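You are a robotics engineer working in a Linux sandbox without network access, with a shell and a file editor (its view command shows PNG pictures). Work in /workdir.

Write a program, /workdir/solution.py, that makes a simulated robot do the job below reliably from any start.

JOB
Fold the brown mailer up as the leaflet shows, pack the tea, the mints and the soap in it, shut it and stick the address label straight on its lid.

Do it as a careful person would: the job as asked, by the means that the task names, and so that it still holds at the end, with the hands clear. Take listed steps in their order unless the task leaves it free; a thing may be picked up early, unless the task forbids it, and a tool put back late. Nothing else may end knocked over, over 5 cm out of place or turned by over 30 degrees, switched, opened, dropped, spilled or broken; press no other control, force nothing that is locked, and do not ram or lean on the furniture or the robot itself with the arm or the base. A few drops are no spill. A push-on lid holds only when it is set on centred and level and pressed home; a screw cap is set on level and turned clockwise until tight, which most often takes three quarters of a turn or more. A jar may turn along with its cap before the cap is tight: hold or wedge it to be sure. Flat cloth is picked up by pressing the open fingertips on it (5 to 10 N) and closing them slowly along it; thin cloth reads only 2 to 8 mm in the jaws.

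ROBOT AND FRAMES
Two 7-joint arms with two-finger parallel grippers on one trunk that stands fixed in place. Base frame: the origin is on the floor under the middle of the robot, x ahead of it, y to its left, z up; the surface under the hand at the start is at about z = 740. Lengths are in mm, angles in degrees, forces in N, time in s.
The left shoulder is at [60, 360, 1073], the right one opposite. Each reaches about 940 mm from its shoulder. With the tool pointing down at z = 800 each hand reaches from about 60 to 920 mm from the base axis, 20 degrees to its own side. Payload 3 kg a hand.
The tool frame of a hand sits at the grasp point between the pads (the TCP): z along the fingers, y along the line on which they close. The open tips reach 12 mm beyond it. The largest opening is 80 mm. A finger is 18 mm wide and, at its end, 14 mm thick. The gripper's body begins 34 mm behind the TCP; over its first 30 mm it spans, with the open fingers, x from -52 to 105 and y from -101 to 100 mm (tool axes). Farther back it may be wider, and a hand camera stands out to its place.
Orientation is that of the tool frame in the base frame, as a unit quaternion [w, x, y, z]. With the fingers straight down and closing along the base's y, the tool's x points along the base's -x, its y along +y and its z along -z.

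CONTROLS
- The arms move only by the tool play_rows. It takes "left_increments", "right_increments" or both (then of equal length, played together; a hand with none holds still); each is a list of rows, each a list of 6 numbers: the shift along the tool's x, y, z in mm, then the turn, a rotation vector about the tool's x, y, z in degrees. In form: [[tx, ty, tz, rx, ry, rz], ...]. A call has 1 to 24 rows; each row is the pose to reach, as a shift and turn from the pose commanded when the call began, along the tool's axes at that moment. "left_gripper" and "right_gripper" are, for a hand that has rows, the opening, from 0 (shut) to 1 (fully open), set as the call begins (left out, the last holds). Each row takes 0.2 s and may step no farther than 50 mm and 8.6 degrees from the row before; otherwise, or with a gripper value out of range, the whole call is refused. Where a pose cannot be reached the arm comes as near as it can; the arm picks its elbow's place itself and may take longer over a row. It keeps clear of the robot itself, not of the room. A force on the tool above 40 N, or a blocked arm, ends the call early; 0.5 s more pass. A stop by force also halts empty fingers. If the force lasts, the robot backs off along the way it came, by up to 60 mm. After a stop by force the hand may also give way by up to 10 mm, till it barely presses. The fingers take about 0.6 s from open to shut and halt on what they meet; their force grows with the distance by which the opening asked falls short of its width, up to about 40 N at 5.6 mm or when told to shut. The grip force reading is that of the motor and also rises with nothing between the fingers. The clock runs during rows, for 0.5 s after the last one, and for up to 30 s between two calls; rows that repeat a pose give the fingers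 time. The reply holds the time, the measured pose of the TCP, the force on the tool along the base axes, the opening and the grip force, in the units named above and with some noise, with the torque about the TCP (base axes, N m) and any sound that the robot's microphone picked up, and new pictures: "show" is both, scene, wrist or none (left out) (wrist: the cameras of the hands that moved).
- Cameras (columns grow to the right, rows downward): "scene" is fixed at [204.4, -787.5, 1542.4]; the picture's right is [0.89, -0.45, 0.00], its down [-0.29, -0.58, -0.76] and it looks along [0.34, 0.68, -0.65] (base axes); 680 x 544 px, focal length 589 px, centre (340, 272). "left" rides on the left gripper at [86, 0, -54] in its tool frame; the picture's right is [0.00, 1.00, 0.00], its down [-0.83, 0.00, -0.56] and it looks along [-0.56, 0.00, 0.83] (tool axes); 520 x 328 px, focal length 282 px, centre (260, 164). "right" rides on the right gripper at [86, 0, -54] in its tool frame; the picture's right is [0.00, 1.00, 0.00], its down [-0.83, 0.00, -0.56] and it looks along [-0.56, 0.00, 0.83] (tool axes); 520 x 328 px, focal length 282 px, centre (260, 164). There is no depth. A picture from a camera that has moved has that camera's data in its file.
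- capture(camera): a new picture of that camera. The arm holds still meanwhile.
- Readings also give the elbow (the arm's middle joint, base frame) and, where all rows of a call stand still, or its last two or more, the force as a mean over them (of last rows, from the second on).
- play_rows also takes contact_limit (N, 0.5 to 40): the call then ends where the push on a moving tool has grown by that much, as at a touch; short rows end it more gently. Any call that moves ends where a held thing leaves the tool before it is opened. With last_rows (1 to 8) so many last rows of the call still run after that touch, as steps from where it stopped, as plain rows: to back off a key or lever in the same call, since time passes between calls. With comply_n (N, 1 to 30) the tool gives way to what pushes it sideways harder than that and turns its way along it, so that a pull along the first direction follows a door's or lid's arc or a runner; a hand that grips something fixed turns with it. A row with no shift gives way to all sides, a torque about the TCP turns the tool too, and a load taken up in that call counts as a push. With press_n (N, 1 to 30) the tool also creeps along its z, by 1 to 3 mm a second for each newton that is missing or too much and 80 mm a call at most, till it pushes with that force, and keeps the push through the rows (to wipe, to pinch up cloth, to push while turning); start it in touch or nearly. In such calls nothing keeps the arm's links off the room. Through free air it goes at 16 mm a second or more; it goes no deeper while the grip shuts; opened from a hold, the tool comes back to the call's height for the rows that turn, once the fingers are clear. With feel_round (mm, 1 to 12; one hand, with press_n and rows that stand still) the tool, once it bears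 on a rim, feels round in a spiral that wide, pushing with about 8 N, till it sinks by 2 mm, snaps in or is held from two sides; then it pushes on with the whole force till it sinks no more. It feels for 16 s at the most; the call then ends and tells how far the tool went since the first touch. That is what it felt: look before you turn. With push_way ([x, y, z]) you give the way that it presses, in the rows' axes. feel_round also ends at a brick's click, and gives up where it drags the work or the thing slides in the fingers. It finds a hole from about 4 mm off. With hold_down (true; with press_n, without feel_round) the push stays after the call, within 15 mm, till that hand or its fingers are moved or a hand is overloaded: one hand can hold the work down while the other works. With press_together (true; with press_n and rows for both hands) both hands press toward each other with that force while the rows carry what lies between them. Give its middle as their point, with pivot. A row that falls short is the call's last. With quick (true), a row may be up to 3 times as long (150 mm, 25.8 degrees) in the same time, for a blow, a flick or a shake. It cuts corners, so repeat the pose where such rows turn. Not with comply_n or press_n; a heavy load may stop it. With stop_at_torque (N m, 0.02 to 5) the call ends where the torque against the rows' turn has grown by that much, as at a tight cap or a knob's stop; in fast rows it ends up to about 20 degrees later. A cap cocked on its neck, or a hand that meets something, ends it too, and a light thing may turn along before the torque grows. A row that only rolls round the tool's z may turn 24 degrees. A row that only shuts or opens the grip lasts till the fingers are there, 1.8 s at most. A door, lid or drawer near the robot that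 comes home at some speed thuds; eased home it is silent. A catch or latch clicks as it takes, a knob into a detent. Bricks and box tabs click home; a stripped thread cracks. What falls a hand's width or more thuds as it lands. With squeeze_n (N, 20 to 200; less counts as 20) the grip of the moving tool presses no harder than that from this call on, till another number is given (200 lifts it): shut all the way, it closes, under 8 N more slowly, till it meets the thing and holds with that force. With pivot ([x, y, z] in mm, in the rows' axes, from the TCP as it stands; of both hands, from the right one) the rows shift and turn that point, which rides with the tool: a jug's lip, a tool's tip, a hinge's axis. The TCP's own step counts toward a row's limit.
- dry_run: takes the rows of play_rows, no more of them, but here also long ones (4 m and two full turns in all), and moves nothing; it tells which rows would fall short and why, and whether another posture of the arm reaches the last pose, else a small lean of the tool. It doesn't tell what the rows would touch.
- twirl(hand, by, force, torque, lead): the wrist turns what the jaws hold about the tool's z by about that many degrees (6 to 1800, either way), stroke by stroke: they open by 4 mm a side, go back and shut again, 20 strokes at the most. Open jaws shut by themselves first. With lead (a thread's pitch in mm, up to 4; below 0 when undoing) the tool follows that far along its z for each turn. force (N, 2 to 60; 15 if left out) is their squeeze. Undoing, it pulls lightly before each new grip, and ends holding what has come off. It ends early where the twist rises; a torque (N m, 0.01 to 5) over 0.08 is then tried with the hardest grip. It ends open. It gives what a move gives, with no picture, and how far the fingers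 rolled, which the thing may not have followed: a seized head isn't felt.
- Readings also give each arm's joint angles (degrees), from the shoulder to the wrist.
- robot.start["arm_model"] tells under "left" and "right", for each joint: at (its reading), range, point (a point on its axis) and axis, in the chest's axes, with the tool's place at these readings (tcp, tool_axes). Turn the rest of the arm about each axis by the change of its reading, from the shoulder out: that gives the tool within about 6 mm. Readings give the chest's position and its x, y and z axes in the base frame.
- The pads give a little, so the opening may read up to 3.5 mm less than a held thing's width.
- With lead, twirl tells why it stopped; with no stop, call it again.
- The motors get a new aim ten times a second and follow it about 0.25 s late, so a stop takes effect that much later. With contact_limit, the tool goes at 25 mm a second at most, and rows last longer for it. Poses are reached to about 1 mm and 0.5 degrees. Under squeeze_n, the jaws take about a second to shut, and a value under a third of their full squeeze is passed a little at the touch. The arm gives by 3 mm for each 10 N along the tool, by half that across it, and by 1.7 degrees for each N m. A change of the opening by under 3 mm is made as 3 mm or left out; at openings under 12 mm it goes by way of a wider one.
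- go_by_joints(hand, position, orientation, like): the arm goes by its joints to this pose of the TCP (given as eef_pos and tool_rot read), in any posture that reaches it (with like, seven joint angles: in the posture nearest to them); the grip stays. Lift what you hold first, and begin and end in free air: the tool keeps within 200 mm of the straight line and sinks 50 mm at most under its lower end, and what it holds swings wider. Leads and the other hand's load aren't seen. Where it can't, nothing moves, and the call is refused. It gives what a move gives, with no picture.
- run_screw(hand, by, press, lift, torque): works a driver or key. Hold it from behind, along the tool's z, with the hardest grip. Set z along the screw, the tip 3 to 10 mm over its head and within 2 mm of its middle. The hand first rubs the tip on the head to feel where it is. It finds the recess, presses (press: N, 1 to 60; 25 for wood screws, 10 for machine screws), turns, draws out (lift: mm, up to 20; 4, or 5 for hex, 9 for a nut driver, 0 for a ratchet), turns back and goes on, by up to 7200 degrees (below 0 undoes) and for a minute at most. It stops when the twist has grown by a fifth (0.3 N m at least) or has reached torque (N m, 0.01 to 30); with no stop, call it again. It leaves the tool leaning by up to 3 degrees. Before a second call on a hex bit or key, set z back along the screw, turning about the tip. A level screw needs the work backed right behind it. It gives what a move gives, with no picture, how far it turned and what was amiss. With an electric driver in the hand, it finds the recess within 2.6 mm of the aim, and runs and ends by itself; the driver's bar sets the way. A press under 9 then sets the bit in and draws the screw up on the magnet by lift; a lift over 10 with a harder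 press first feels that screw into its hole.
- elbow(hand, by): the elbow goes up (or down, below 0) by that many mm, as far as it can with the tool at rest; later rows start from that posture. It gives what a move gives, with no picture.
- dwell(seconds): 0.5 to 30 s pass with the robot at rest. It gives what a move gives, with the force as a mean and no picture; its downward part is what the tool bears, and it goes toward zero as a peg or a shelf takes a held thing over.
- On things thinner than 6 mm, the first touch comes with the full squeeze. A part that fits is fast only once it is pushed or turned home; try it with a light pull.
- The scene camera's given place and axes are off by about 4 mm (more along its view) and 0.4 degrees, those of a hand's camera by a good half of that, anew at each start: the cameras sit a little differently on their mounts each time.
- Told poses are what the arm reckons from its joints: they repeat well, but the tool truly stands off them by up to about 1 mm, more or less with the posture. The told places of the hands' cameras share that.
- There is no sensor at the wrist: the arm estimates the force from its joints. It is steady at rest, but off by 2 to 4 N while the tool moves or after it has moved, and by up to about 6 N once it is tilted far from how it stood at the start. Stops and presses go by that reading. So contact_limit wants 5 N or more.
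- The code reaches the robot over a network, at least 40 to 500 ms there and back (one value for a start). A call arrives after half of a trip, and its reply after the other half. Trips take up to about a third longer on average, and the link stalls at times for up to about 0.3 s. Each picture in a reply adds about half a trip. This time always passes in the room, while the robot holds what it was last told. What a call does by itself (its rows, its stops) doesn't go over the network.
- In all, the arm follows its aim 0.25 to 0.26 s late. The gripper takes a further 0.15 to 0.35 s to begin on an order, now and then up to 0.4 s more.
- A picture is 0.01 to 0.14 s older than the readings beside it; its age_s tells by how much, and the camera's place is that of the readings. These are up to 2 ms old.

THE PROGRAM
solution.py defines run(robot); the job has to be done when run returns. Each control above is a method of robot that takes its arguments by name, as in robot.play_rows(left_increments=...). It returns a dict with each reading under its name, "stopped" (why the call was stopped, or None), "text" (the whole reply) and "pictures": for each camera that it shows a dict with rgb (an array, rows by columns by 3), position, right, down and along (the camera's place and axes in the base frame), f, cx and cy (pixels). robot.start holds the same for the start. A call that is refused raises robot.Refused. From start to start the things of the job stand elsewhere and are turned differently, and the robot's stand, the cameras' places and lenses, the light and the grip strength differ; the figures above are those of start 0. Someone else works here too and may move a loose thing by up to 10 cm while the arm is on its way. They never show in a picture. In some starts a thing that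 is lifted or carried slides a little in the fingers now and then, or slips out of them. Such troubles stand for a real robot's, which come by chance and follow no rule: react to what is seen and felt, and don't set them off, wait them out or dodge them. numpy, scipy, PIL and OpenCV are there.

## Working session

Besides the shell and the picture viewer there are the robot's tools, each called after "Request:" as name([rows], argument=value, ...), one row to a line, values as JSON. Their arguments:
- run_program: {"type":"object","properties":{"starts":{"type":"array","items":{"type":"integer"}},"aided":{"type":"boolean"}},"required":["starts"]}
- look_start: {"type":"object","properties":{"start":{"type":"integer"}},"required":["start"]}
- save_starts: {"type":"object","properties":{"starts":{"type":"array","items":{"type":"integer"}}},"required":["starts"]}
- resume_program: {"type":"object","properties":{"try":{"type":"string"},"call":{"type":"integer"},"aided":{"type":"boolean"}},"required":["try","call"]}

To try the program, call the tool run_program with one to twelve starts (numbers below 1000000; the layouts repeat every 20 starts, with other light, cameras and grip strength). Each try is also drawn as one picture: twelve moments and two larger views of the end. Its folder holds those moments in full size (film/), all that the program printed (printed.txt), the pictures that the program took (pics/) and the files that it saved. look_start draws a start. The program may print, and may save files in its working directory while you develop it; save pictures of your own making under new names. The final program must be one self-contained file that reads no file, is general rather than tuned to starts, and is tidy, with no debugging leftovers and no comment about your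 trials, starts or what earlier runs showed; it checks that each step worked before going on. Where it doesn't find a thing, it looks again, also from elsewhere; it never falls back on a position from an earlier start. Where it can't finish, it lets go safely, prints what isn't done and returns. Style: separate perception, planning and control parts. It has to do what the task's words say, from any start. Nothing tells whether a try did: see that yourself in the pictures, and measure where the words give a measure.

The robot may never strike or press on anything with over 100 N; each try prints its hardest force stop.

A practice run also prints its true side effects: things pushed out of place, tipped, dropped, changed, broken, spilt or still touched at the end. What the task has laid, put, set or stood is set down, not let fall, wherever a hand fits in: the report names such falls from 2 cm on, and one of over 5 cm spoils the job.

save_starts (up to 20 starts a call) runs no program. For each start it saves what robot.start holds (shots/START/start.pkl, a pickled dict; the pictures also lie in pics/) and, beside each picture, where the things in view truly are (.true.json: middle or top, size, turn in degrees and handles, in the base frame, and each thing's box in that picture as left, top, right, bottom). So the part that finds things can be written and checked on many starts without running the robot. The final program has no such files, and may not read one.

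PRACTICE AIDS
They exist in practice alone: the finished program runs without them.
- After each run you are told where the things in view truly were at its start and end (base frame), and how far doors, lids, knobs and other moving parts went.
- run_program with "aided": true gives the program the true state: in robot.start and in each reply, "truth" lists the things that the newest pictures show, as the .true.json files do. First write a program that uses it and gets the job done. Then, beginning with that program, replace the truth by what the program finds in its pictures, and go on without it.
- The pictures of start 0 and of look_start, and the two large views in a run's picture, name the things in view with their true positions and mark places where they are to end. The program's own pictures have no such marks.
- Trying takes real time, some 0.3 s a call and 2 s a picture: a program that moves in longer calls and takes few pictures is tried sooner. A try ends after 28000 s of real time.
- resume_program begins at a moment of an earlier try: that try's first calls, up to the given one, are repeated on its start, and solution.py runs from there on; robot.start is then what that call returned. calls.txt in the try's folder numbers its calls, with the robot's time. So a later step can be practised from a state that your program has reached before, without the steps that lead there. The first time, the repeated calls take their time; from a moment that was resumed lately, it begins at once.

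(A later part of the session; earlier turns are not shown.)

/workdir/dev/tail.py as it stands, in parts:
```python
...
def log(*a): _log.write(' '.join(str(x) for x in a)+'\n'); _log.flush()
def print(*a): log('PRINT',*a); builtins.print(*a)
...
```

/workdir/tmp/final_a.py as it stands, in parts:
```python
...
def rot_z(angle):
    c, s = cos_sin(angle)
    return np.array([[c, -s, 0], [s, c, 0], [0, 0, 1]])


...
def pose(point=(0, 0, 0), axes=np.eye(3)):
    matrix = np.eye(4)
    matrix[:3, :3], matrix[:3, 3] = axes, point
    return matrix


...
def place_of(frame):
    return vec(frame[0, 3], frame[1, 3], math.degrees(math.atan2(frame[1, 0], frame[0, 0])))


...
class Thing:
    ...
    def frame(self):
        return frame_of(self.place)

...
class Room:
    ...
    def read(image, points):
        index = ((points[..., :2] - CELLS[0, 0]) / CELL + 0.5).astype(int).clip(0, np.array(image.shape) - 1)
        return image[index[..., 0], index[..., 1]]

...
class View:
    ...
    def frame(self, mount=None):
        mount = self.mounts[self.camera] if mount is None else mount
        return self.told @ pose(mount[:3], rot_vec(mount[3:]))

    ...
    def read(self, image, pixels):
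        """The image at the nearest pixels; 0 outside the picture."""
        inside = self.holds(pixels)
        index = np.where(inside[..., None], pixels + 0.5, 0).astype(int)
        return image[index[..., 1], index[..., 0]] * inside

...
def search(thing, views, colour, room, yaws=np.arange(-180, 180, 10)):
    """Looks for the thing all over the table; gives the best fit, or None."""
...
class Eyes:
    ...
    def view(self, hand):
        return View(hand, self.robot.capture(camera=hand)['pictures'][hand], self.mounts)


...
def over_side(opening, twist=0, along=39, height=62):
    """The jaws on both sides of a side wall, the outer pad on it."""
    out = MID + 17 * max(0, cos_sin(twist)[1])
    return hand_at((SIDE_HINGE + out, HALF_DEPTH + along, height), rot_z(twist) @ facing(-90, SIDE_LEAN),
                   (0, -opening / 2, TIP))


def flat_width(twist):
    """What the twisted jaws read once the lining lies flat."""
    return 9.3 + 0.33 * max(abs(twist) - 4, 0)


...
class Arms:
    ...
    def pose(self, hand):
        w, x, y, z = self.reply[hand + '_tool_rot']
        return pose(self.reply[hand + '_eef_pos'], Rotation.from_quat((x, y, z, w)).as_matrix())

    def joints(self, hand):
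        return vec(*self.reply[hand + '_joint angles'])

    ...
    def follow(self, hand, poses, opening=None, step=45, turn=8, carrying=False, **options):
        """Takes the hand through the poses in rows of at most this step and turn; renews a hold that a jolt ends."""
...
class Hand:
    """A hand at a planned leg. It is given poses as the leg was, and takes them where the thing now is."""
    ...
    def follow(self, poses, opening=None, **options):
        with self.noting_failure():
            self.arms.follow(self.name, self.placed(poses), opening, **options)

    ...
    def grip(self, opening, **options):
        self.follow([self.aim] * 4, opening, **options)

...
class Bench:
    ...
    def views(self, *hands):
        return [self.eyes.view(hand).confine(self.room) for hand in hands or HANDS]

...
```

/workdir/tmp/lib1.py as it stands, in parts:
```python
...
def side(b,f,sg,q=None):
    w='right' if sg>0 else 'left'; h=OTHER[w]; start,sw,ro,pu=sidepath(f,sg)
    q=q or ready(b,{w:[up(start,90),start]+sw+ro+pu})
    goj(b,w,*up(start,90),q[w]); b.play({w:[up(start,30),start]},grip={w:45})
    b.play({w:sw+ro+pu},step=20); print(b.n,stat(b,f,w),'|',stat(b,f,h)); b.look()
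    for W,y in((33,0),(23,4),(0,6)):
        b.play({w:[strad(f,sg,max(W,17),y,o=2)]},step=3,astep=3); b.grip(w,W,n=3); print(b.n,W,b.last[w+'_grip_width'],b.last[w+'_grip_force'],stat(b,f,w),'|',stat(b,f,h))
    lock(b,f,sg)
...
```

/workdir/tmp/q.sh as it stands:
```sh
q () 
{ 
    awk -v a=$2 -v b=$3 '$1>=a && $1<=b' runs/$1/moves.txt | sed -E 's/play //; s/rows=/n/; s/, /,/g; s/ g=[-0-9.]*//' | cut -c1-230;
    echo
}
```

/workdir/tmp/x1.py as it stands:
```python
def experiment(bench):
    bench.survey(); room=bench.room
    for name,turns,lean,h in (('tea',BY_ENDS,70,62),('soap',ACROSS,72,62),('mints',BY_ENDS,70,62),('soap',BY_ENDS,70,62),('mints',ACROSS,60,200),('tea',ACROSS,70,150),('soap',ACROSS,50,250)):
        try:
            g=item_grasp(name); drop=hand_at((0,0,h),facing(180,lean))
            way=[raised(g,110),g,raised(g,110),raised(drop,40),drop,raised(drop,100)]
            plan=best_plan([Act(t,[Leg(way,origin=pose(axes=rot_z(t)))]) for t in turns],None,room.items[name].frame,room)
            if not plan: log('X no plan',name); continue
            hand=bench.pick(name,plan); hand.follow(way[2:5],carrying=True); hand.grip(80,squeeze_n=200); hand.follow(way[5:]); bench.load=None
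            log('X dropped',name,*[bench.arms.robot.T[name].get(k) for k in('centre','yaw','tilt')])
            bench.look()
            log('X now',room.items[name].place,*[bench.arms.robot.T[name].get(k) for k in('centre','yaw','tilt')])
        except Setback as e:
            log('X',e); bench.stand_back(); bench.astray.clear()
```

Request:
run_program(starts=[100], aided=true)

```text
start 100: the program ran to its end; ended at 889 s after 414 calls; force stops 0; side effects: none; picture: runs/088_start100/film.png
truly, at the start (base frame, mm): brown mailer middle [570.0, -114.0, 741.0], turned 62.0 degrees; tea middle [550.0, 219.0, 750.0], turned -29.0 degrees; brown mailer inside top [567.0, -113.0, 743.0], turned 62.0 degrees; mints middle [763.0, 155.0, 749.0], turned 26.0 degrees; soap middle [437.0, 246.0, 750.0], turned -169.0 degrees; address label middle [738.0, -449.0, 815.0], turned -69.0 degrees; brown mailer left wall top middle [490.0, -266.0, 741.0], turned to 0.0 degrees (shut 90.0, open 0.0); brown mailer left outer wall middle [507.0, -235.0, 741.0], turned to 0.0 degrees (shut 90.0, open 0.0); brown mailer left inner wall middle [473.0, -298.0, 741.0], turned to 0.0 degrees (shut 90.0, open 0.0); brown mailer left back ear middle [429.0, -184.0, 741.0], turned to 0.0 degrees (shut 90.0, open 0.0); brown mailer left front ear middle [593.0, -271.0, 741.0], turned to -0.0 degrees (shut 90.0, open 0.0); brown mailer left lid wing middle [350.0, -129.0, 741.0], turned to 0.0 degrees (shut 90.0, open 0.0); brown mailer back wall middle [487.0, -70.0, 741.0], turned to -0.0 degrees (shut 90.0, open 0.0); brown mailer front wall middle [653.0, -158.0, 741.0], turned to 0.0 degrees (shut 90.0, open 0.0); brown mailer right back ear middle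 [548.0, 42.0, 741.0], turned to 0.0 degrees (shut 90.0, open 0.0); brown mailer right inner wall middle [667.0, 69.0, 741.0], turned to 0.0 degrees (shut 90.0, open 0.0)
truly, at the end (base frame, mm): brown mailer middle [551.0, 8.0, 784.0], turned 71.0 degrees; tea middle [626.0, 508.0, 750.0], turned -29.0 degrees; brown mailer inside top [547.0, 10.0, 782.0], turned 71.0 degrees; mints middle [780.0, 509.0, 749.0], turned 26.0 degrees; soap middle [481.0, 510.0, 750.0], turned -166.0 degrees; address label middle [738.0, -449.0, 815.0], turned -69.0 degrees; brown mailer right inner wall middle [543.0, 137.0, 835.0], turned to 64.0 degrees (shut 90.0, open 0.0); brown mailer right wall top middle [564.0, 159.0, 821.0], turned to 39.3 degrees (shut 90.0, open 0.0); brown mailer left front ear middle [532.0, -91.0, 854.0], turned to 89.5 degrees (shut 90.0, open 0.0); brown mailer left wall top middle [470.0, -117.0, 823.0], turned to 36.4 degrees (shut 90.0, open 0.0); brown mailer right front ear middle [596.0, 99.0, 854.0], turned to 89.4 degrees (shut 90.0, open 0.0); brown mailer left inner wall middle [469.0, -86.0, 834.0], turned to 70.0 degrees (shut 90.0, open 0.0); brown mailer right outer wall middle [575.0, 132.0, 801.0], turned to 47.8 degrees (shut 90.0, open 0.0); brown mailer left outer wall middle [495.0, -104.0, 802.0], turned to 50.8 degrees (shut 90.0, open 0.0); brown mailer right back ear middle [511.0, 127.0, 769.0], turned to 90.6 degrees (shut 90.0, open 0.0); brown mailer right lid wing middle [427.0, 173.0, 742.0], turned to 0.2 degrees (shut 90.0, open 0.0)
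truly, parts that move: brown mailer left wall top turns from 90 (shut) to 0 (open) degrees: 0 at the start, 0 to 68.3 on the way, 36.4 at the end; brown mailer left outer wall turns from 90 (shut) to 0 (open) degrees: 0 at the start, 0 to 90.4 on the way, 50.8 at the end; brown mailer left inner wall turns from 90 (shut) to 0 (open) degrees: 0 at the start, 0 to 121 on the way, 70 at the end; brown mailer left back ear turns from 90 (shut) to 0 (open) degrees: 0 at the start, 0 to 167.5 on the way, 90.6 at the end; brown mailer left front ear turns from 90 (shut) to 0 (open) degrees: -0 at the start, -0 to 167.5 on the way, 89.5 at the end; brown mailer left lid wing turns from 90 (shut) to 0 (open) degrees: 0 at the start, 0 to 2.3 on the way, 1.2 at the end; brown mailer back wall turns from 90 (shut) to 0 (open) degrees: -0 at the start, -0 to 88.5 on the way, 44.1 at the end; brown mailer front wall turns from 90 (shut) to 0 (open) degrees: 0 at the start, -6.9 to 92.2 on the way, 53.9 at the end
raise the walls: stopped in row 5 (left hand): the force on the tool changed by as much as was asked; the commanded pose now lies on the row's line, as far along as the tool got
raise the walls: stopped in row 5 (left hand): the force on the tool changed by as much as was asked; the commanded pose now lies on the row's line, as far along as the tool got
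raise the walls: the mailer has moved
not done: raise the walls
not done: lock 2 of the side walls
not done: fold 2 of the wings
not done: set the box upright
not done: pack the tea, mints, soap
not done: shut the lid
not done: take the label
not done: lay the label on the lid
not done: press the label on
```

```bash
cd /workdir && ./sec 088 'raise_walls' 170 | head -50; . tmp/q.sh; grep -n "rwt" runs/088_start100/moves.txt | head -3 | cut -c1-20
```

```text
--- 088_start100
== raise_walls #128 t=305
 plan 1 rlrl [600.3 -80.4 99.8] merit 14
 #147 square 0.92 0.6 86.3 [595.9 -83.1 99.3] back err [ 0.1 -0.4 -0.1] yaw -0.7 fw=83/83.0 bw=86/85.8
 #151 square 0.84 1.1 88.1 [597.4 -82. 99.8] back err [ 0.8 -0.1 -0. ] yaw -0.2 fw=86/87.0 bw=88/87.1
 #153 square 0.87 1.1 88.2 [597.7 -81.6 99.9] back err [ 2. 0.2 -0. ] yaw -0.1 fw=86/87.0 bw=88/87.1
 #163 square 0.92 1.2 86.8 [597.7 -83.1 99.7] back err [ 1.5 -0.9 -0.1] yaw -0.3 fw=81/92.2 bw=87/85.4 row=1/0.7
 #166 square 0.91 1.2 87.7 [597.6 -83.2 99.7] back err [ 1.3 -1.1 -0. ] yaw -0.3 fw=82/91.5 bw=88/86.5 row=1/0.7
 #172 stopped in row 2 (left hand): the held thing left the tool
 #175 stopped in row 2 (left hand): the held thing left the tool
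 #215 look [545.1 -93.2 99.6] back err [ 0.4 -0.3 -0. ] yaw -0.4 fw=55/54.1 bw=46/? row=52/? rwt=62/? riw=65/?
== raise_walls #215 t=447
 #231 look [545.6 -93.2 99.5] back err [ 0.8 -0.3 -0. ] yaw -0.5 
 #244 look [545.2 -93.3 99.5] back err [ 0.5 -0.5 -0. ] yaw -0.5 
 slide #244 left merit 25 [545.2 -93.3 99.5] -> [620. -20. 70.]
 #256 look [619.9 -18.9 70.2] back err [ 0. 0.5 -0. ] yaw 0.2 rwt=62/39.9
 plan -1 lrlr [619.9 -18.9 70.2] merit 16
 #275 square 0.83 1.5 83.1 [609.2 -19.3 69.8] back err [ 1.4 -5.6 0.5] yaw -0.2 fw=85/92.2 bw=83/78.5
 #279 square 0.91 1.0 82.5 [604.7 -16.8 68.4] back err [ 1. -3.2 0.5] yaw -1.6 fw=95/92.2 bw=82/81.7
 #282 square 0.96 1.0 88.5 [603.7 -15. 69.4] back err [ 0.6 -2. -0. ] yaw -0.6 fw=95/89.2 bw=89/88.1
 #293 square 0.98 1.0 88.0 [603.6 -11.1 70.4] back err [ 0.7 0.8 -0. ] yaw -0.6 fw=86/92.2 bw=88/87.1 low=1/1.3
 #298 stopped in row 3 (right hand): the held thing left the tool
 #302 stopped in row 2 (right hand): the held thing left the tool
 #342 look [571.2 4.2 71.7] back err [2.3 1.5 0.8] yaw 0.7 fw=57/? bw=47/? rwt=62/39.3 low=51/51.1 lwt=28/36.6 liw=68/69.8
== raise_walls #342 t=699
 #355 look [571. 3.8 71.6] back err [2.1 1.1 0.8] yaw 0.6 rwt=62/39.3 lwt=28/36.6
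 slide #355 left merit 25 [571. 3.8 71.6] -> [620. -20. 70.]
 #366 look [573.3 3.1 71.5] back err [4.4 1.4 1.8] yaw 0.5 rwt=62/39.3 lwt=28/36.5
== raise_walls #366 t=771
 slide #366 left merit 25 [573.3 3.1 71.5] -> [620. -20. 70.]
 #377 look [575.2 5.9 72.8] back err [5.2 3.8 2.8] yaw 1.8 rwt=62/39.3 lwt=28/36.4
== raise_walls #377 t=804
 plan -1 lrlr [575.2 5.9 72.8] merit 3
PRINT raise the walls: the mailer has moved
 #390 look FAILED
 #412 look FAILED
PRINT not done: raise the walls
PRINT not done: lock 2 of the side walls
PRINT not done: fold 2 of the wings
PRINT not done: set the box upright
PRINT not done: pack the tea, mints, soap
PRINT not done: shut the lid
PRINT not done: take the label
PRINT not done: lay the label on the lid
PRINT not done: press the label on
END #412 t=877
 brown mailer [551.0, 8.0, 784.0] 71.0 44 [740.0, 827.0]
 inside 71.0
 address label [738.0, -449.0, 815.0] -69.0 0 [814.0, 816.0]
 tea [626.0, 508.0, 750.0] -29.0 0 [740.0, 761.0]
128:168 play l rows=
129:169 play l rows=
131:171 play l rows=
```

```bash
cd /workdir && cat >> tmp/q.sh <<'E'
qq () { q $1 $2 $3 | sed -E 's/ oF=[^|]*//' ; }
q2 () { awk -v a=$2 -v b=$3 '$1>=a && $1<=b' runs/$1/moves.txt | sed -E 's/play //; s/rows=/n/; s/, /,/g; s/ oF=[^|]*/ /; s/ (l|r)(f|b)e=[0-9.]+//g' | cut -c1-170; }
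E
. tmp/q.sh; q2 088_start100 167 198; echo; q2 088_start100 295 325; grep -o "g=[0-9.]*" runs/088_start100/moves.txt | sort -t= -k2 -n | tail -1; for r in runs/085*; do echo -n "$(grep -o "g=[0-9.]*" $r/moves.txt | sort -t= -k2 -n | tail -3 | head -1) "; done
```

```text
167 l n3 p=[520.2,160.6,848.2] F=[-0.3,-1.4,-0.1] w=52.6 g=0.0 | 
168 l n24 p=[387.9,28.6,806.4] F=[-0.2,-2.1,-1.1] w=52.6 g=0.0 | riw=4.9 rwt=5.5 row=87.0
169 l n17 p=[472.8,-15.4,806.9] F=[-3.7,-3.5,-1.6] w=53.0 g=0.2 | riw=64.7 rwt=66.2 row=90.2
170 l n1 p=[472.3,-15.3,806.5] F=[-3.9,-3.0,-1.9] w=53.0 g=0.7 | row=89.4
171 l n4 p=[472.1,-14.9,806.5] F=[-5.8,0.8,-0.2] w=33.9 g=3.8 | fw=91.2 riw=70.2 rwt=69.7 row=90.4
172 l n2 p=[472.1,-10.5,806.8] F=[-2.6,-4.0,-1.0] w=33.1 g=1.2 | riw=72.9 rwt=74.6 row=87.6
173 l n1 p=[472.2,-10.7,806.9] F=[-3.8,-3.2,-1.1] w=33.1 g=0.4 | 
174 l n4 p=[472.2,-8.6,806.9] F=[-3.9,1.0,-2.0] w=22.6 g=3.5 | riw=83.9 rwt=75.1 row=90.4
175 l n2 p=[471.7,-6.1,806.9] F=[-2.2,0.3,-1.9] w=17.6 g=3.8 | riw=92.2 rwt=76.4
176 l n1 p=[471.7,-6.0,806.9] F=[-1.9,0.5,-2.0] w=17.6 g=3.0 |
177 l n4 p=[470.9,-3.9,807.0] F=[-6.2,7.4,-0.5] w=10.1 g=30.6 | mailer@539,-94,803,100 riw=111.4 rwt=68.5
178 l n3 p=[470.6,-3.8,807.0] F=[0.0,-3.4,-1.9] w=9.0 g=26.9 | riw=115.9 rwt=63.8
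179 l n3 p=[470.5,-3.9,807.0] F=[-2.3,-4.3,-1.4] w=10.1 g=30.3 | riw=114.8 rwt=65.0
180 l n2 p=[470.6,-4.0,807.1] F=[-4.8,-2.2,-2.2] w=11.3 g=31.3 | riw=114.4 rwt=65.4
181 l n2 p=[470.8,-4.1,807.1] F=[-5.6,-3.4,-1.7] w=12.5 g=30.7 | rwt=65.7
182 l n2 p=[471.2,-4.2,807.2] F=[-5.3,-1.4,-1.4] w=13.7 g=30.9 | riw=114.1
183 l n2 p=[471.7,-4.6,807.1] F=[-6.2,-3.8,-1.4] w=14.8 g=31.4 | 
184 l n5 p=[472.3,-7.2,807.5] F=[-3.2,-0.8,-2.1] w=19.1 g=0.8 | riw=105.0 l=0.1 rwt=62.0 row=89.4
185 l n4 p=[471.8,-4.4,807.5] F=[-3.1,3.9,0.6] w=9.8 g=30.7 | riw=118.6 rwt=61.0 row=90.4
186 l n3 p=[471.7,-4.3,807.5] F=[1.2,-7.6,-1.7] w=9.0 g=30.8 | riw=120.1 rwt=59.4
187 l n3 p=[471.6,-4.4,807.5] F=[-0.7,-4.6,-1.5] w=10.1 g=31.2 | riw=118.2 rwt=61.4
188 l n2 p=[471.7,-4.5,807.5] F=[-1.7,-3.2,-2.2] w=10.9 g=31.2 | riw=115.2 rwt=64.6
189 l n2 p=[471.7,-4.6,807.6] F=[-3.9,-6.6,-2.5] w=12.1 g=30.6 | riw=114.9 rwt=64.9
190 l n2 p=[471.5,-4.8,807.6] F=[-3.5,-5.4,-2.2] w=13.3 g=30.9 | riw=114.6 rwt=65.3
191 l n2 p=[471.8,-4.9,807.6] F=[-5.6,-4.1,-0.9] w=14.4 g=31.5 | 
192 l n5 p=[472.5,-6.4,807.5] F=[0.8,-3.8,-0.7] w=19.1 g=1.4 | riw=107.6 rwt=61.0 row=89.4
193 l n4 p=[472.0,-4.4,807.2] F=[-0.3,2.8,0.6] w=9.8 g=31.6 | riw=118.9 rwt=60.7 row=90.4
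194 l n3 p=[472.0,-4.3,807.3] F=[0.7,-6.0,-0.7] w=9.0 g=31.3 | riw=120.0 rwt=59.5
195 l n3 p=[471.7,-4.4,807.2] F=[0.6,-6.1,0.5] w=9.8 g=30.8 | riw=118.9 rwt=60.7
196 l n2 p=[471.6,-4.6,807.2] F=[-1.2,-4.2,-1.3] w=10.9 g=30.7 | riw=117.1 rwt=62.7
197 l n2 p=[471.7,-4.7,807.3] F=[-3.6,-5.5,-1.3] w=12.1 g=30.6 | riw=115.2 rwt=64.6
198 l n2 p=[471.6,-4.9,807.3] F=[-2.3,-4.3,-1.3] w=13.3 g=30.6 | riw=114.8 rwt=65.1

295 r n24 p=[376.0,-84.2,824.3] F=[0.0,0.2,-1.1] w=52.6 g=0.0 | lwt=5.5 low=86.7 liw=5.0
296 r n18 p=[469.3,-55.1,807.7] F=[-0.5,2.7,-0.7] w=53.0 g=0.4 | lwt=67.0 low=90.1 liw=63.0 fw=91.3
297 r n1 p=[469.2,-55.2,807.6] F=[-0.4,2.6,0.0] w=53.0 g=0.9 | liw=63.3 bw=87.6
298 r n4 p=[467.6,-57.6,806.6] F=[0.1,0.5,-1.4] w=32.0 g=2.6 | lwt=68.3 liw=74.2
299 r n4 p=[467.8,-57.5,806.6] F=[-3.6,-2.8,-0.2] w=32.0 g=3.4 | 
300 r n2 p=[468.1,-60.5,807.2] F=[0.8,2.7,-1.7] w=31.6 g=1.1 | liw=81.5
301 r n4 p=[467.7,-62.0,807.3] F=[-2.6,-1.3,-1.4] w=23.8 g=4.1 | lwt=67.3 liw=90.5
302 r n2 p=[467.1,-63.4,807.3] F=[0.1,1.5,-0.6] w=28.9 g=0.6 | lwt=64.3 low=89.3 liw=92.7
303 r n1 p=[466.7,-64.1,807.2] F=[-0.1,1.1,0.6] w=19.5 g=1.4 | low=89.9 liw=101.4
304 r n4 p=[465.6,-67.2,807.1] F=[-5.4,-6.7,1.4] w=10.1 g=28.8 | mailer@548,10,803,71 lwt=61.9 low=90.4 liw=117.8
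305 r n3 p=[465.5,-67.3,807.1] F=[2.8,3.3,-0.2] w=9.4 g=25.5 | lwt=59.8 liw=119.7
306 r n2 p=[465.3,-67.1,807.1] F=[1.2,2.6,-0.8] w=10.1 g=28.5 | lwt=60.2 liw=119.4
307 r n2 p=[465.2,-67.0,807.1] F=[-0.1,4.2,-1.6] w=11.3 g=31.0 | lwt=60.5 liw=119.1
308 r n2 p=[465.1,-66.8,807.2] F=[-0.8,3.3,-1.4] w=12.5 g=31.0 | lwt=60.9 liw=118.7
309 r n2 p=[464.9,-66.4,807.1] F=[-3.5,3.2,-2.0] w=13.7 g=31.1 | lwt=61.4 liw=118.3
310 r n2 p=[465.2,-66.3,807.1] F=[-1.8,4.0,-1.6] w=14.8 g=30.8 | lwt=61.9 liw=117.8
311 r n5 p=[467.0,-64.7,807.3] F=[0.1,1.9,-1.6] w=19.5 g=0.7 | lwt=58.0 low=89.5 liw=109.2
312 r n4 p=[465.8,-66.6,807.2] F=[-2.7,-4.9,-0.2] w=10.1 g=30.8 | lwt=59.3 low=90.4 liw=120.2
313 r n3 p=[465.9,-66.8,807.2] F=[4.5,2.2,-1.0] w=9.0 g=30.7 | lwt=59.0 liw=120.5
314 r n2 p=[465.5,-66.7,807.1] F=[3.3,3.4,-1.9] w=10.1 g=31.0 | lwt=59.7 liw=119.9
315 r n2 p=[465.6,-66.5,807.2] F=[0.5,2.4,-2.1] w=10.9 g=30.9 | lwt=60.2 liw=119.4
316 r n2 p=[465.4,-66.3,807.2] F=[0.3,2.8,-2.0] w=12.1 g=30.6 | lwt=60.7 liw=118.9
317 r n2 p=[465.4,-66.1,807.3] F=[-0.9,2.9,-2.6] w=13.3 g=31.2 | lwt=61.2 liw=118.5
318 r n2 p=[465.6,-66.1,807.2] F=[-1.1,2.6,-2.5] w=14.4 g=31.1 | lwt=61.6 liw=118.0
319 r n5 p=[466.6,-64.5,807.1] F=[1.0,2.4,-2.0] w=19.5 g=0.3 | lwt=57.3 low=89.5 liw=110.6
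320 r n4 p=[466.1,-66.3,806.9] F=[-2.2,-2.9,-1.9] w=9.8 g=31.2 | lwt=58.7 low=90.4 liw=120.8
321 r n3 p=[466.2,-66.5,806.9] F=[3.7,4.0,-2.5] w=9.0 g=30.8 | 
322 r n2 p=[465.3,-66.4,807.0] F=[1.9,4.4,-2.1] w=9.8 g=30.4 | lwt=59.5 liw=120.0 bw=87.9
323 r n2 p=[465.2,-66.2,806.9] F=[0.0,4.7,-1.5] w=10.9 g=31.1 | lwt=60.2 liw=119.4
324 r n2 p=[465.1,-66.0,806.9] F=[-1.0,3.1,-1.4] w=12.1 g=31.2 | lwt=60.6 liw=119.0
325 r n2 p=[465.1,-65.9,807.0] F=[-2.1,4.0,-1.7] w=13.3 g=31.3 | lwt=61.2 liw=118.5
g=31.6
g=43.3 g=28.3 g=22.5 g=30.4 g=36.2 g=21.6 g=40.4 g=31.5 g=25.4 g=21.5 g=28.7 g=41.3 
```

```bash
cd /workdir && grep -n "class Eyes" -A22 src/30_perception.py; grep -n "ON_HAND\|RADII\|HAND_BALLS" -B0 -A2 src/40_arm.py | head -50; sed -n 170,180p runs/088_start100/calls.txt; grep -c REFUSED runs/088_start100/log.txt; grep REFUSED runs/088_start100/log.txt | head -5 | cut -c1-60; tail -1 runs/088_start100/calls.txt; tail -1 runs/088_start100/moves.txt | cut -c1-30
```

```text
317:class Eyes:
318-    def __init__(self, robot):
319-        self.robot = robot
320-        self.mounts = {hand: np.zeros(6) for hand in HANDS}
321-
322-    def view(self, hand):
323-        return View(hand, self.robot.capture(camera=hand)['pictures'][hand], self.mounts)
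25:RADII = BALLS[:, 4]
26:UPPER_ARM, ON_LINKS, ON_HAND = BALLS[:, 0] < 4, BALLS[:, 0] < 6, BALLS[:, 0] == 7
27-NEAR_SHOULDER, NEAR_WRIST = BALLS[:, 0] < 3, ~UPPER_ARM & (BALLS[:, 3] > -200)
28-
--
60:def ball_gaps(balls_a, balls_b, radii_a=RADII, radii_b=RADII):
61-    squares = (balls_a ** 2).sum(-1)[..., None] + (balls_b ** 2).sum(-1)[..., None, :]
62-    return np.sqrt(abs(squares - 2 * balls_a @ balls_b.swapaxes(-1, -2))) - radii_a[:, None] - radii_b
170 383.6 s play_rows
171 385.5 s play_rows
172 386.8 s play_rows
173 387.6 s play_rows
174 389.3 s play_rows
175 390.2 s play_rows
176 391.1 s play_rows
177 392.8 s play_rows
178 394.1 s play_rows
179 395.3 s play_rows
180 396.4 s play_rows
0
414 888.9 s capture
411 go_b r rows=0 p=[487.9, -3
```

```bash
cd /workdir && cat > tmp/xl.py <<'E'
def fake_hand(b,name,side,yaw,now):
    """A Hand whose present aim is the pose `now` of a leg for this side."""
    m=np.diag([side,1,1,1.]); a=np.diag([1,side,1,1.])
    post=type('P',(),dict(hand=name,before=m,after=a,joints=b.arms.joints(name)))
    f=b.arms.aims[name]@np.linalg.inv(m@now@a); p=place_of(f); log('frame',p,f[2,3])
    f=pose(f[:3,3],rot_z(yaw)); f[:3,3]+=b.arms.aims[name][:3,3]-(f@m@now@a)[:3,3]
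    return Hand(b,post,f)
E
grep -n "before\b" src/60_placement.py | head -5; sed -n '/^class Leg/,/^Act/p' src/60_placement.py; cat tmp/xl.py > tmp/x1.py; cat >> tmp/x1.py <<'E'
def experiment(b):
    w=fake_hand(b,'left',1,99.7,over_side(18,6))
    w.follow([over_side(12)]*4,12,step=3,turn=3)
    for al in range(37,22,-2):
        w.follow([over_side(12,0,al)]*2,step=3)
        b.eyes.view('left')
E
./dv x=tmp/x1.py
```

```text
15:    The other hand rests at the end of the leg before, or leaves from there, during all of this one or the given
30:        self.before = origin @ np.diag([side, end, 1.0, 1])
31:        self.carried = np.eye(4)[None] if grip is None else self.before @ self.path[self.checked] @ np.linalg.inv(grip)
35:# A leg as planned: the hand, its first posture, and what stands before and after each of the leg's poses.
36:Post = namedtuple('Post', 'hand joints before after')
class Leg:
    """A hand's path, mirrored to a side and an end; the hand may be turned in itself by any of the turns.

    The other hand rests at the end of the leg before, or leaves from there, during all of this one or the given
    share of it. A grip is the pose in the mailer's frame at which the hand carries it along.
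    """

    def __init__(self, path, side=1, end=1, turns=(AS_IS,), leave=(), shared=1.0, grip=None, at_feeder=False,
                 origin=AS_IS):
        few = path[:1]
        for hand_pose in path[1:]:
            if len(spaced(few[-1], [hand_pose], 25, 7)) > 1 or hand_pose is path[-1]:
                few.append(hand_pose)
        work = few[:1] + spaced(few[0], few[1:], 50, 14)
        samples = np.unique(np.linspace(0, len(work) - 1, len(work) // 3 + 2).round().astype(int))
        self.path = np.array(work + spaced(work[-1], leave, 80, 14))
        self.checked = np.r_[samples, len(work):len(self.path)]
        self.rest, self.shared, self.at_feeder = len(samples) - 1, math.ceil(shared * len(samples)), at_feeder
        self.before = origin @ np.diag([side, end, 1.0, 1])
        self.carried = np.eye(4)[None] if grip is None else self.before @ self.path[self.checked] @ np.linalg.inv(grip)
        self.afters = [turn @ np.diag([1, side * end, 1.0, 1]) for turn in turns]


# A leg as planned: the hand, its first posture, and what stands before and after each of the leg's poses.
Post = namedtuple('Post', 'hand joints before after')
# Legs that the hands take in turn to work on a subject; spots of the mailer that have to lie on the table;
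# who may begin; points that the mailer passes on the way.
Act = namedtuple('Act', 'subject legs spots hands sweep', defaults=((), HANDS, np.zeros((0, 3))))
```

Request:
resume_program(try="088_start100", call=176, aided=true)

```text
start 100: the program ran to its end; ended at 405 s after 20 calls; force stops 0; side effects: wo box front is still touched; wo box right side is still touched; wo box right inner is still touched; wo box right roll is still touched; picture: runs/089_start100/film.png
truly, at the start (base frame, mm): brown mailer middle [570.0, -114.0, 741.0], turned 62.0 degrees; tea middle [550.0, 219.0, 750.0], turned -29.0 degrees; brown mailer inside top [567.0, -113.0, 743.0], turned 62.0 degrees; mints middle [763.0, 155.0, 749.0], turned 26.0 degrees; soap middle [437.0, 246.0, 750.0], turned -169.0 degrees; address label middle [738.0, -449.0, 815.0], turned -69.0 degrees; brown mailer left wall top middle [490.0, -266.0, 741.0], turned to 0.0 degrees (shut 90.0, open 0.0); brown mailer left outer wall middle [507.0, -235.0, 741.0], turned to 0.0 degrees (shut 90.0, open 0.0); brown mailer left inner wall middle [473.0, -298.0, 741.0], turned to 0.0 degrees (shut 90.0, open 0.0); brown mailer left back ear middle [429.0, -184.0, 741.0], turned to 0.0 degrees (shut 90.0, open 0.0); brown mailer left front ear middle [593.0, -271.0, 741.0], turned to -0.0 degrees (shut 90.0, open 0.0); brown mailer left lid wing middle [350.0, -129.0, 741.0], turned to 0.0 degrees (shut 90.0, open 0.0); brown mailer back wall middle [487.0, -70.0, 741.0], turned to -0.0 degrees (shut 90.0, open 0.0); brown mailer front wall middle [653.0, -158.0, 741.0], turned to 0.0 degrees (shut 90.0, open 0.0); brown mailer right back ear middle [548.0, 42.0, 741.0],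 turned to 0.0 degrees (shut 90.0, open 0.0); brown mailer right inner wall middle [667.0, 69.0, 741.0], turned to 0.0 degrees (shut 90.0, open 0.0)
truly, at the end (base frame, mm): brown mailer middle [539.0, -93.0, 803.0], turned 99.0 degrees; tea middle [550.0, 219.0, 750.0], turned -29.0 degrees; mints middle [763.0, 155.0, 749.0], turned 26.0 degrees; soap middle [437.0, 246.0, 750.0], turned -169.0 degrees; address label middle [738.0, -449.0, 815.0], turned -69.0 degrees; brown mailer right outer wall middle [490.0, 4.0, 805.0], turned to 89.8 degrees (shut 90.0, open 0.0); brown mailer front wall middle [511.0, -98.0, 866.0], turned to 91.3 degrees (shut 90.0, open 0.0); brown mailer right front ear middle [495.0, 1.0, 838.0], turned to 89.6 degrees (shut 90.0, open 0.0); brown mailer left front ear middle [527.0, -196.0, 838.0], turned to 89.7 degrees (shut 90.0, open 0.0); brown mailer back wall middle [503.0, -99.0, 741.0], turned to 86.4 degrees (shut 90.0, open 0.0); brown mailer left back ear middle [520.0, -197.0, 769.0], turned to 90.9 degrees (shut 90.0, open 0.0); brown mailer left outer wall middle [561.0, -227.0, 803.0], turned to 0.8 degrees (shut 90.0, open 0.0); brown mailer lid middle [412.0, -114.0, 742.0], turned to 0.2 degrees (shut 90.0, open 0.0); brown mailer left wall top middle [566.0, -263.0, 803.0], turned to -0.0 degrees (shut 90.0, open 0.0); brown mailer left lid wing middle [430.0, -229.0, 742.0], turned to 0.2 degrees (shut 90.0, open 0.0); brown mailer left inner wall middle [571.0, -298.0, 803.0], turned to -0.0 degrees (shut 90.0, open 0.0)
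truly, parts that move: brown mailer left wall top turns from 90 (shut) to 0 (open) degrees: 0 at the start, 0 to 0 on the way, -0 at the end; brown mailer left outer wall turns from 90 (shut) to 0 (open) degrees: 0 at the start, 0 to 1.4 on the way, 0.8 at the end; brown mailer left inner wall turns from 90 (shut) to 0 (open) degrees: 0 at the start, 0 to 0 on the way, -0 at the end; brown mailer left back ear turns from 90 (shut) to 0 (open) degrees: 0 at the start, 0 to 167.5 on the way, 90.9 at the end; brown mailer left front ear turns from 90 (shut) to 0 (open) degrees: -0 at the start, -0 to 167.5 on the way, 89.7 at the end; brown mailer left lid wing turns from 90 (shut) to 0 (open) degrees: 0 at the start, 0 to 0.2 on the way, 0.2 at the end; brown mailer back wall turns from 90 (shut) to 0 (open) degrees: -0 at the start, -0 to 87.3 on the way, 86.4 at the end; brown mailer front wall turns from 90 (shut) to 0 (open) degrees: 0 at the start, -6.9 to 92.2 on the way, 91.3 at the end
```

```bash
cd /workdir && . tmp/q.sh; r=$(ls runs | tail -1); echo $r; head -8 runs/$r/log.txt; q2 $r 0 100
```

```text
089_start100
frame [596.7 -83.2  99.3] 740.0598681279284
   #1 play_rows stopped in row 3 (left hand): the held thing left the tool; the commanded pose is now the measured one
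END #18 t=405 real=28
    brown mailer [539.0, -93.0, 803.0] 99.0 86 [741.0, 864.0]
    inside 99.0
    lid [412.0, -114.0, 742.0] 0.2
    address label [738.0, -449.0, 815.0] -69.0 0 [814.0, 816.0]
    tea [550.0, 219.0, 750.0] -29.0 0 [740.0, 761.0]
1 l n5 p=[470.6,-3.5,807.0] F=[-1.7,0.8,-2.5] w=9.4 g=20.5 | mailer@538,-93,803,100 tea@550,219,750,-29 mints@763,155,749,26 soap@437,246,750,-169 label@738,-449,815,-69 
2 l n4 p=[470.6,-4.7,807.2] F=[0.0,-1.1,0.8] w=12.5 g=1.9 | rwt=66.9 riw=106.5 row=90.0
3 l n2 p=[471.6,-3.9,807.4] F=[-1.9,-2.8,-1.7] w=12.5 g=1.0 | rwt=68.0 row=89.7
5 l n2 p=[474.1,-3.5,807.5] F=[-2.9,-1.9,-1.4] w=12.5 g=1.7 | rwt=69.0 riw=105.8
7 l n2 p=[475.9,-3.3,807.0] F=[-3.6,-3.2,-1.5] w=12.5 g=1.7 | rwt=69.7 riw=105.5
9 l n2 p=[478.0,-2.9,807.2] F=[-3.8,-3.2,-1.7] w=12.5 g=1.6 | rwt=70.0
11 l n2 p=[479.5,-2.7,807.3] F=[-3.6,-3.7,-0.4] w=12.5 g=1.5 | 
13 l n2 p=[481.1,-2.6,807.5] F=[-4.5,-2.7,-0.7] w=12.5 g=1.9 | 
15 l n2 p=[481.5,-2.5,807.5] F=[-7.7,-1.8,1.7] w=12.5 g=2.1 | 
17 l n2 p=[482.4,-2.4,807.8] F=[-10.7,-0.7,2.5] w=12.5 g=2.2 | 
```

```bash
cd /workdir && cat tmp/xl.py > tmp/x1.py; cat >> tmp/x1.py <<'E'
def experiment(b):
    w=fake_hand(b,'left',1,99.7,over_side(18,6))
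    w.follow([over_side(14,0,29)]*2,14,step=3,turn=3)
    w.follow([over_side(12,-6,29)]*2,step=3,turn=3)
    w.grip(0)
    for t in range(-6,21,3):
        w.follow([over_side(flat_width(t)+1,t,29)]*2,step=3,turn=3)
    w.follow([over_side(10,0,29)]*2,step=3,turn=3)
    w.grip(14)
    for al in range(28,20,-1):
        w.follow([over_side(12,0,al)]*2,step=3)
E
./dv x=tmp/x1.py
```

```text
(no output)
```

Request:
resume_program(try="088_start100", call=192, aided=true)

```text
start 100: the program ran to its end; ended at 443 s after 24 calls; force stops 0; side effects: wo box front is still touched; wo box right inner is still touched; wo box right roll is still touched; picture: runs/090_start100/film.png
truly, at the start (base frame, mm): brown mailer middle [570.0, -114.0, 741.0], turned 62.0 degrees; tea middle [550.0, 219.0, 750.0], turned -29.0 degrees; brown mailer inside top [567.0, -113.0, 743.0], turned 62.0 degrees; mints middle [763.0, 155.0, 749.0], turned 26.0 degrees; soap middle [437.0, 246.0, 750.0], turned -169.0 degrees; address label middle [738.0, -449.0, 815.0], turned -69.0 degrees; brown mailer left wall top middle [490.0, -266.0, 741.0], turned to 0.0 degrees (shut 90.0, open 0.0); brown mailer left outer wall middle [507.0, -235.0, 741.0], turned to 0.0 degrees (shut 90.0, open 0.0); brown mailer left inner wall middle [473.0, -298.0, 741.0], turned to 0.0 degrees (shut 90.0, open 0.0); brown mailer left back ear middle [429.0, -184.0, 741.0], turned to 0.0 degrees (shut 90.0, open 0.0); brown mailer left front ear middle [593.0, -271.0, 741.0], turned to -0.0 degrees (shut 90.0, open 0.0); brown mailer left lid wing middle [350.0, -129.0, 741.0], turned to 0.0 degrees (shut 90.0, open 0.0); brown mailer back wall middle [487.0, -70.0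, 741.0], turned to -0.0 degrees (shut 90.0, open 0.0); brown mailer front wall middle [653.0, -158.0, 741.0], turned to 0.0 degrees (shut 90.0, open 0.0); brown mailer right back ear middle [548.0, 42.0, 741.0], turned to 0.0 degrees (shut 90.0, open 0.0); brown mailer right inner wall middle [667.0, 69.0, 741.0], turned to 0.0 degrees (shut 90.0, open 0.0)
truly, at the end (base frame, mm): brown mailer middle [540.0, -93.0, 803.0], turned 99.0 degrees; tea middle [550.0, 219.0, 750.0], turned -29.0 degrees; mints middle [763.0, 155.0, 749.0], turned 26.0 degrees; soap middle [437.0, 246.0, 750.0], turned -169.0 degrees; address label middle [738.0, -449.0, 815.0], turned -69.0 degrees; brown mailer right outer wall middle [492.0, 4.0, 805.0], turned to 89.8 degrees (shut 90.0, open 0.0); brown mailer front wall middle [512.0, -98.0, 865.0], turned to 91.3 degrees (shut 90.0, open 0.0); brown mailer right front ear middle [497.0, 1.0, 838.0], turned to 89.6 degrees (shut 90.0, open 0.0); brown mailer left front ear middle [527.0, -197.0, 838.0], turned to 89.7 degrees (shut 90.0, open 0.0); brown mailer back wall middle [504.0, -99.0, 741.0], turned to 86.6 degrees (shut 90.0, open 0.0); brown mailer left back ear middle [521.0, -197.0, 769.0], turned to 90.8 degrees (shut 90.0, open 0.0); brown mailer left outer wall middle [561.0, -228.0, 803.0], turned to 0.4 degrees (shut 90.0, open 0.0); brown mailer lid middle [413.0, -113.0, 742.0], turned to 0.1 degrees (shut 90.0, open 0.0); brown mailer left wall top middle [566.0, -263.0, 803.0], turned to -0.0 degrees (shut 90.0, open 0.0); brown mailer left lid wing middle [430.0, -228.0, 742.0], turned to 0.2 degrees (shut 90.0, open 0.0); brown mailer left inner wall middle [571.0, -298.0, 803.0], turned to -0.0 degrees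 (shut 90.0, open 0.0)
truly, parts that move: brown mailer left wall top turns from 90 (shut) to 0 (open) degrees: 0 at the start, 0 to 0 on the way, -0 at the end; brown mailer left outer wall turns from 90 (shut) to 0 (open) degrees: 0 at the start, 0 to 1 on the way, 0.4 at the end; brown mailer left inner wall turns from 90 (shut) to 0 (open) degrees: 0 at the start, 0 to 0 on the way, -0 at the end; brown mailer left back ear turns from 90 (shut) to 0 (open) degrees: 0 at the start, 0 to 90.9 on the way, 90.8 at the end; brown mailer left front ear turns from 90 (shut) to 0 (open) degrees: -0 at the start, -0 to 89.7 on the way, 89.7 at the end; brown mailer left lid wing turns from 90 (shut) to 0 (open) degrees: 0 at the start, 0 to 0.2 on the way, 0.2 at the end; brown mailer back wall turns from 90 (shut) to 0 (open) degrees: -0 at the start, -0 to 86.7 on the way, 86.6 at the end; brown mailer front wall turns from 90 (shut) to 0 (open) degrees: 0 at the start, 0 to 91.3 on the way, 91.3 at the end
```

```bash
cd /workdir && . tmp/q.sh; r=$(ls runs | tail -1); echo $r; grep "#" runs/$r/log.txt|cut -c1-100; q2 $r 0 100
```

```text
090_start100
END #22 t=443 real=58
1 l n5 p=[480.5,-3.8,807.3] F=[-5.4,-3.3,-2.5] w=15.2 g=0.1 | mailer@539,-94,803,100 tea@550,219,750,-29 mints@763,155,749,26 soap@437,246,750,-169 label@738,-449,815,-69
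2 l n4 p=[480.5,-2.7,807.6] F=[-2.3,-4.8,-0.3] w=15.2 g=0.6 | riw=107.3
3 l n4 p=[481.3,-1.9,807.7] F=[-0.5,-5.8,-1.1] w=10.1 g=31.3 | riw=111.4 rwt=68.6
4 l n2 p=[481.3,-1.9,807.7] F=[-0.5,-5.7,-1.1] w=10.1 g=31.0 | 
5 l n2 p=[481.2,-2.0,807.7] F=[0.4,-5.9,-1.0] w=9.4 g=30.7 | 
6 l n3 p=[481.1,-1.9,807.7] F=[-1.8,-3.4,2.7] w=9.4 g=30.8 | riw=111.0 rwt=69.0
7 l n3 p=[480.9,-1.8,807.7] F=[-2.0,-2.7,2.4] w=9.4 g=31.6 | 
8 l n2 p=[480.8,-1.9,807.7] F=[-1.2,-4.4,1.7] w=10.1 g=30.7 | 
9 l n2 p=[480.6,-1.9,807.7] F=[-1.5,-4.2,2.5] w=10.9 g=30.9 | 
10 l n3 p=[480.8,-2.0,807.7] F=[-4.3,0.1,2.0] w=12.1 g=31.1 | row=90.1
11 l n2 p=[481.2,-2.0,807.7] F=[-6.8,-3.6,2.3] w=13.3 g=31.5 | 
12 l n2 p=[481.5,-2.2,807.6] F=[-4.9,-1.1,1.1] w=14.4 g=31.0 | riw=111.3 rwt=68.7
13 l n7 p=[480.3,-2.1,807.6] F=[-4.8,-4.2,2.1] w=9.0 g=30.9 | riw=119.9 rwt=59.7 row=90.4
14 l n4 p=[480.0,-2.3,807.6] F=[-2.6,-3.3,-2.1] w=14.0 g=0.2 | riw=114.9 rwt=60.5 row=90.0
15 l n2 p=[480.8,-2.6,807.8] F=[-6.0,-2.8,0.2] w=14.0 g=0.0 | riw=108.9 rwt=66.3
16 l n2 p=[481.2,-2.9,807.8] F=[-6.5,-2.2,0.5] w=14.0 g=0.4 | riw=106.3 rwt=68.6
17 l n2 p=[481.3,-2.9,807.8] F=[-8.1,-2.9,0.7] w=14.0 g=0.3 | 
18 l n2 p=[481.9,-2.7,807.8] F=[-9.8,-2.5,1.2] w=14.0 g=0.6 | riw=105.8 rwt=69.1
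19 l n2 p=[482.2,-2.6,807.8] F=[-10.3,-2.4,1.2] w=14.0 g=0.4 | 
20 l n2 p=[482.4,-2.5,807.8] F=[-10.5,-2.4,1.2] w=14.0 g=0.6 | rwt=69.4 low=0.7
21 l n2 p=[483.7,-2.1,807.7] F=[-12.0,-1.6,1.6] w=14.0 g=0.3 | rwt=69.7
22 l n2 p=[484.2,-1.8,807.6] F=[-12.3,0.2,2.1] w=14.0 g=0.3 | low=0.4
```

```bash
cd /workdir && cat > tmp/rim2.py <<'E'
import sys,glob,re
for pat in sys.argv[1:]:
  for r in sorted(glob.glob('runs/%s*'%pat)):
    try: L=open(r+'/log.txt').read().splitlines(); M=open(r+'/moves.txt').read().splitlines()
    except: continue
    clicks=[int(l.split()[0][1:]) for l in L if 'click' in l and l.split()[0].startswith('#')]
    cur={}; out=[]; act=None
    for l in M:
        n=int(l.split()[0]); old=dict(cur)
        for k,v in re.findall(r'(\w+)=([-\d.]+)',l.split('|')[1]): cur[k]=float(v)
        for s in 'rl':
            t=lambda c:c.get(s+'wt',0)+c.get(s+'iw',0)
            if t(old)<118<=t(cur): act=[s,n,cur.get('bw'),cur.get('fw'),cur[s+'wt'],cur[s+'iw'],99,None,0]; out.append(act)
        if act and act[7] is None:
            s=act[0]
            if cur[s+'wt']+cur[s+'iw']>170: act[6]=min(act[6],cur[s+'wt']); act[8]=max(act[8],float(re.search(r' g=([-\d.]+)',l)[1]))
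            if n in clicks: act[7]=n-act[1]
    print(r[5:],' | '.join('%s#%d bw%.1f fw%.0f %.0f/%.0f min%.0f c%s g%.0f'%tuple(a) for a in out))
E
python3 tmp/rim2.py 082 083 084 085 088
```

```text
082_start42 r#251 bw88.9 fw88 98/28 min70 c10 g45 | l#311 bw89.9 fw91 99/31 min75 c10 g44
082_start43 
082_start45 l#244 bw88.7 fw88 98/30 min69 c13 g28 | r#294 bw89.0 fw91 99/29 min69 c18 g29
082_start47 l#194 bw88.2 fw90 98/30 min73 c12 g44 | r#257 bw88.9 fw91 99/31 min69 c13 g44
082_start48 r#231 bw89.4 fw87 98/32 min70 c16 g33 | l#284 bw88.9 fw91 99/29 min68 c15 g32
082_start51 r#220 bw88.7 fw89 98/30 min71 c15 g31 | l#266 bw89.2 fw91 99/27 min67 c16 g31
082_start53 r#233 bw88.2 fw89 98/29 min66 c17 g20 | l#283 bw88.6 fw91 99/31 min68 c15 g20
082_start55 r#218 bw88.2 fw89 98/29 min69 c59 g30
082_start56 l#207 bw87.9 fw89 98/29 min71 c11 g45 | r#253 bw88.9 fw91 99/26 min70 c12 g44
082_start57 r#199 bw88.4 fw89 98/29 min70 c12 g43 | l#247 bw88.7 fw91 99/30 min70 c10 g43
082_start58 r#172 bw88.3 fw90 98/28 min71 c13 g44 | l#221 bw88.8 fw91 99/29 min69 c12 g45
082_start60 r#173 bw87.2 fw91 73/56 min68 c10 g46 | l#230 bw88.4 fw91 99/30 min73 c9 g45
083_start55 r#221 bw87.3 fw91 98/28 min67 c18 g30 | l#274 bw88.4 fw91 99/30 min69 c14 g30
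084_start43 r#321 bw87.8 fw89 98/30 min70 c14 g27
085_start61 r#204 bw87.4 fw90 98/30 min70 c12 g43 | l#247 bw87.9 fw91 99/27 min70 c11 g43
085_start62 r#285 bw88.1 fw89 98/30 min67 c15 g28 | l#333 bw89.2 fw91 99/32 min69 c14 g27
085_start63 r#254 bw87.6 fw90 98/28 min64 c17 g22 | l#310 bw88.2 fw91 99/27 min67 c15 g22
085_start64 r#212 bw88.4 fw89 98/29 min69 c15 g30 | l#262 bw88.8 fw91 99/31 min68 c13 g30
085_start66 r#218 bw87.6 fw90 98/30 min69 c11 g36 | l#248 bw88.4 fw91 99/34 min69 c10 g36
085_start69 l#188 bw88.2 fw89 98/28 min68 c16 g22 | r#226 bw88.8 fw91 99/33 min69 c18 g21
085_start70 r#256 bw87.4 fw90 98/29 min72 c12 g40 | l#308 bw88.4 fw91 100/27 min70 c11 g40
085_start72 r#286 bw87.7 fw90 98/30 min69 c13 g32 | l#337 bw88.0 fw91 100/23 min69 c16 g31
085_start74 r#314 bw87.6 fw90 98/27 min66 c16 g25 | l#352 bw88.8 fw91 99/33 min67 c14 g25
085_start75 r#206 bw87.9 fw90 98/30 min69 c14 g21 | l#254 bw88.7 fw91 99/29 min69 c20 g21
085_start79 r#194 bw88.6 fw88 98/31 min65 c17 g29 | l#233 bw89.5 fw91 99/31 min69 c16 g28
085_start80 r#194 bw87.0 fw91 98/30 min70 c11 g41 | l#250 bw88.1 fw91 99/30 min72 c10 g41
088_start100 r#169 bw86.5 fw92 66/65 min59 cNone g32 | l#296 bw87.2 fw91 67/63 min58 cNone g31
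```

```bash
cd /workdir && python3 - <<'E'
import glob
P=sorted(int(f.split('/')[-1].split('_')[0]) for f in glob.glob('runs/087_start100/pics/*.png'))[3:]
C=[l.split() for l in open('runs/087_start100/calls.txt')]
K=[int(c[0]) for c in C if c[3]=='capture']
print(len(P),len(K),[(p,k) for p,k in zip(P,K) if 190<p<430])
k=K[P.index(377)]
print([(c[0],round(float(c[1])-float(C[int(c[0])-2][1]),1)) for c in C[k:k+25]])
E
cat tmp/xl.py > tmp/x1.py; cat >> tmp/x1.py <<'E'
def experiment(b):
    w=fake_hand(b,'left',1,99.7,over_side(18,6))
    d=w.frame[:3,1]
    for _ in range(2):
        b.arms.follow('right',[pose(2.5*d)@b.arms.aims['right']]*4,step=6,press_n=24,hold_down=True)
    w.follow([over_side(14,0,31)]*2,14,step=3,turn=3)
    w.follow([over_side(12,-6,31)]*2,step=3,turn=3)
    w.grip(0)
    for t in range(-6,21,3):
        w.follow([over_side(flat_width(t)+1,t,31)]*2,step=3,turn=3)
    b.views()
E
./dv x=tmp/x1.py
```

```text
128 128 [(197, 163), (198, 164), (200, 166), (201, 167), (253, 215), (254, 216), (258, 219), (265, 226), (267, 228), (268, 229), (273, 233), (280, 240), (281, 241), (287, 246), (304, 262), (305, 263), (308, 266), (309, 267), (311, 269), (312, 270), (322, 279), (323, 280), (325, 282), (326, 283), (328, 285), (329, 286), (353, 309), (354, 310), (357, 313), (365, 320), (366, 321), (369, 324), (376, 331), (377, 332), (425, 378), (426, 379)]
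[('333', 2.7), ('334', 5.4), ('335', 1.1), ('336', 0.9), ('337', 1.9), ('338', 1.0), ('339', 1.9), ('340', 1.0), ('341', 1.9), ('342', 1.3), ('343', 1.2), ('344', 1.1), ('345', 1.0), ('346', 1.1), ('347', 1.1), ('348', 1.6), ('349', 1.9), ('350', 1.3), ('351', 1.2), ('352', 1.1), ('353', 1.0), ('354', 1.1), ('355', 1.3), ('356', 1.6), ('357', 1.9)]
```

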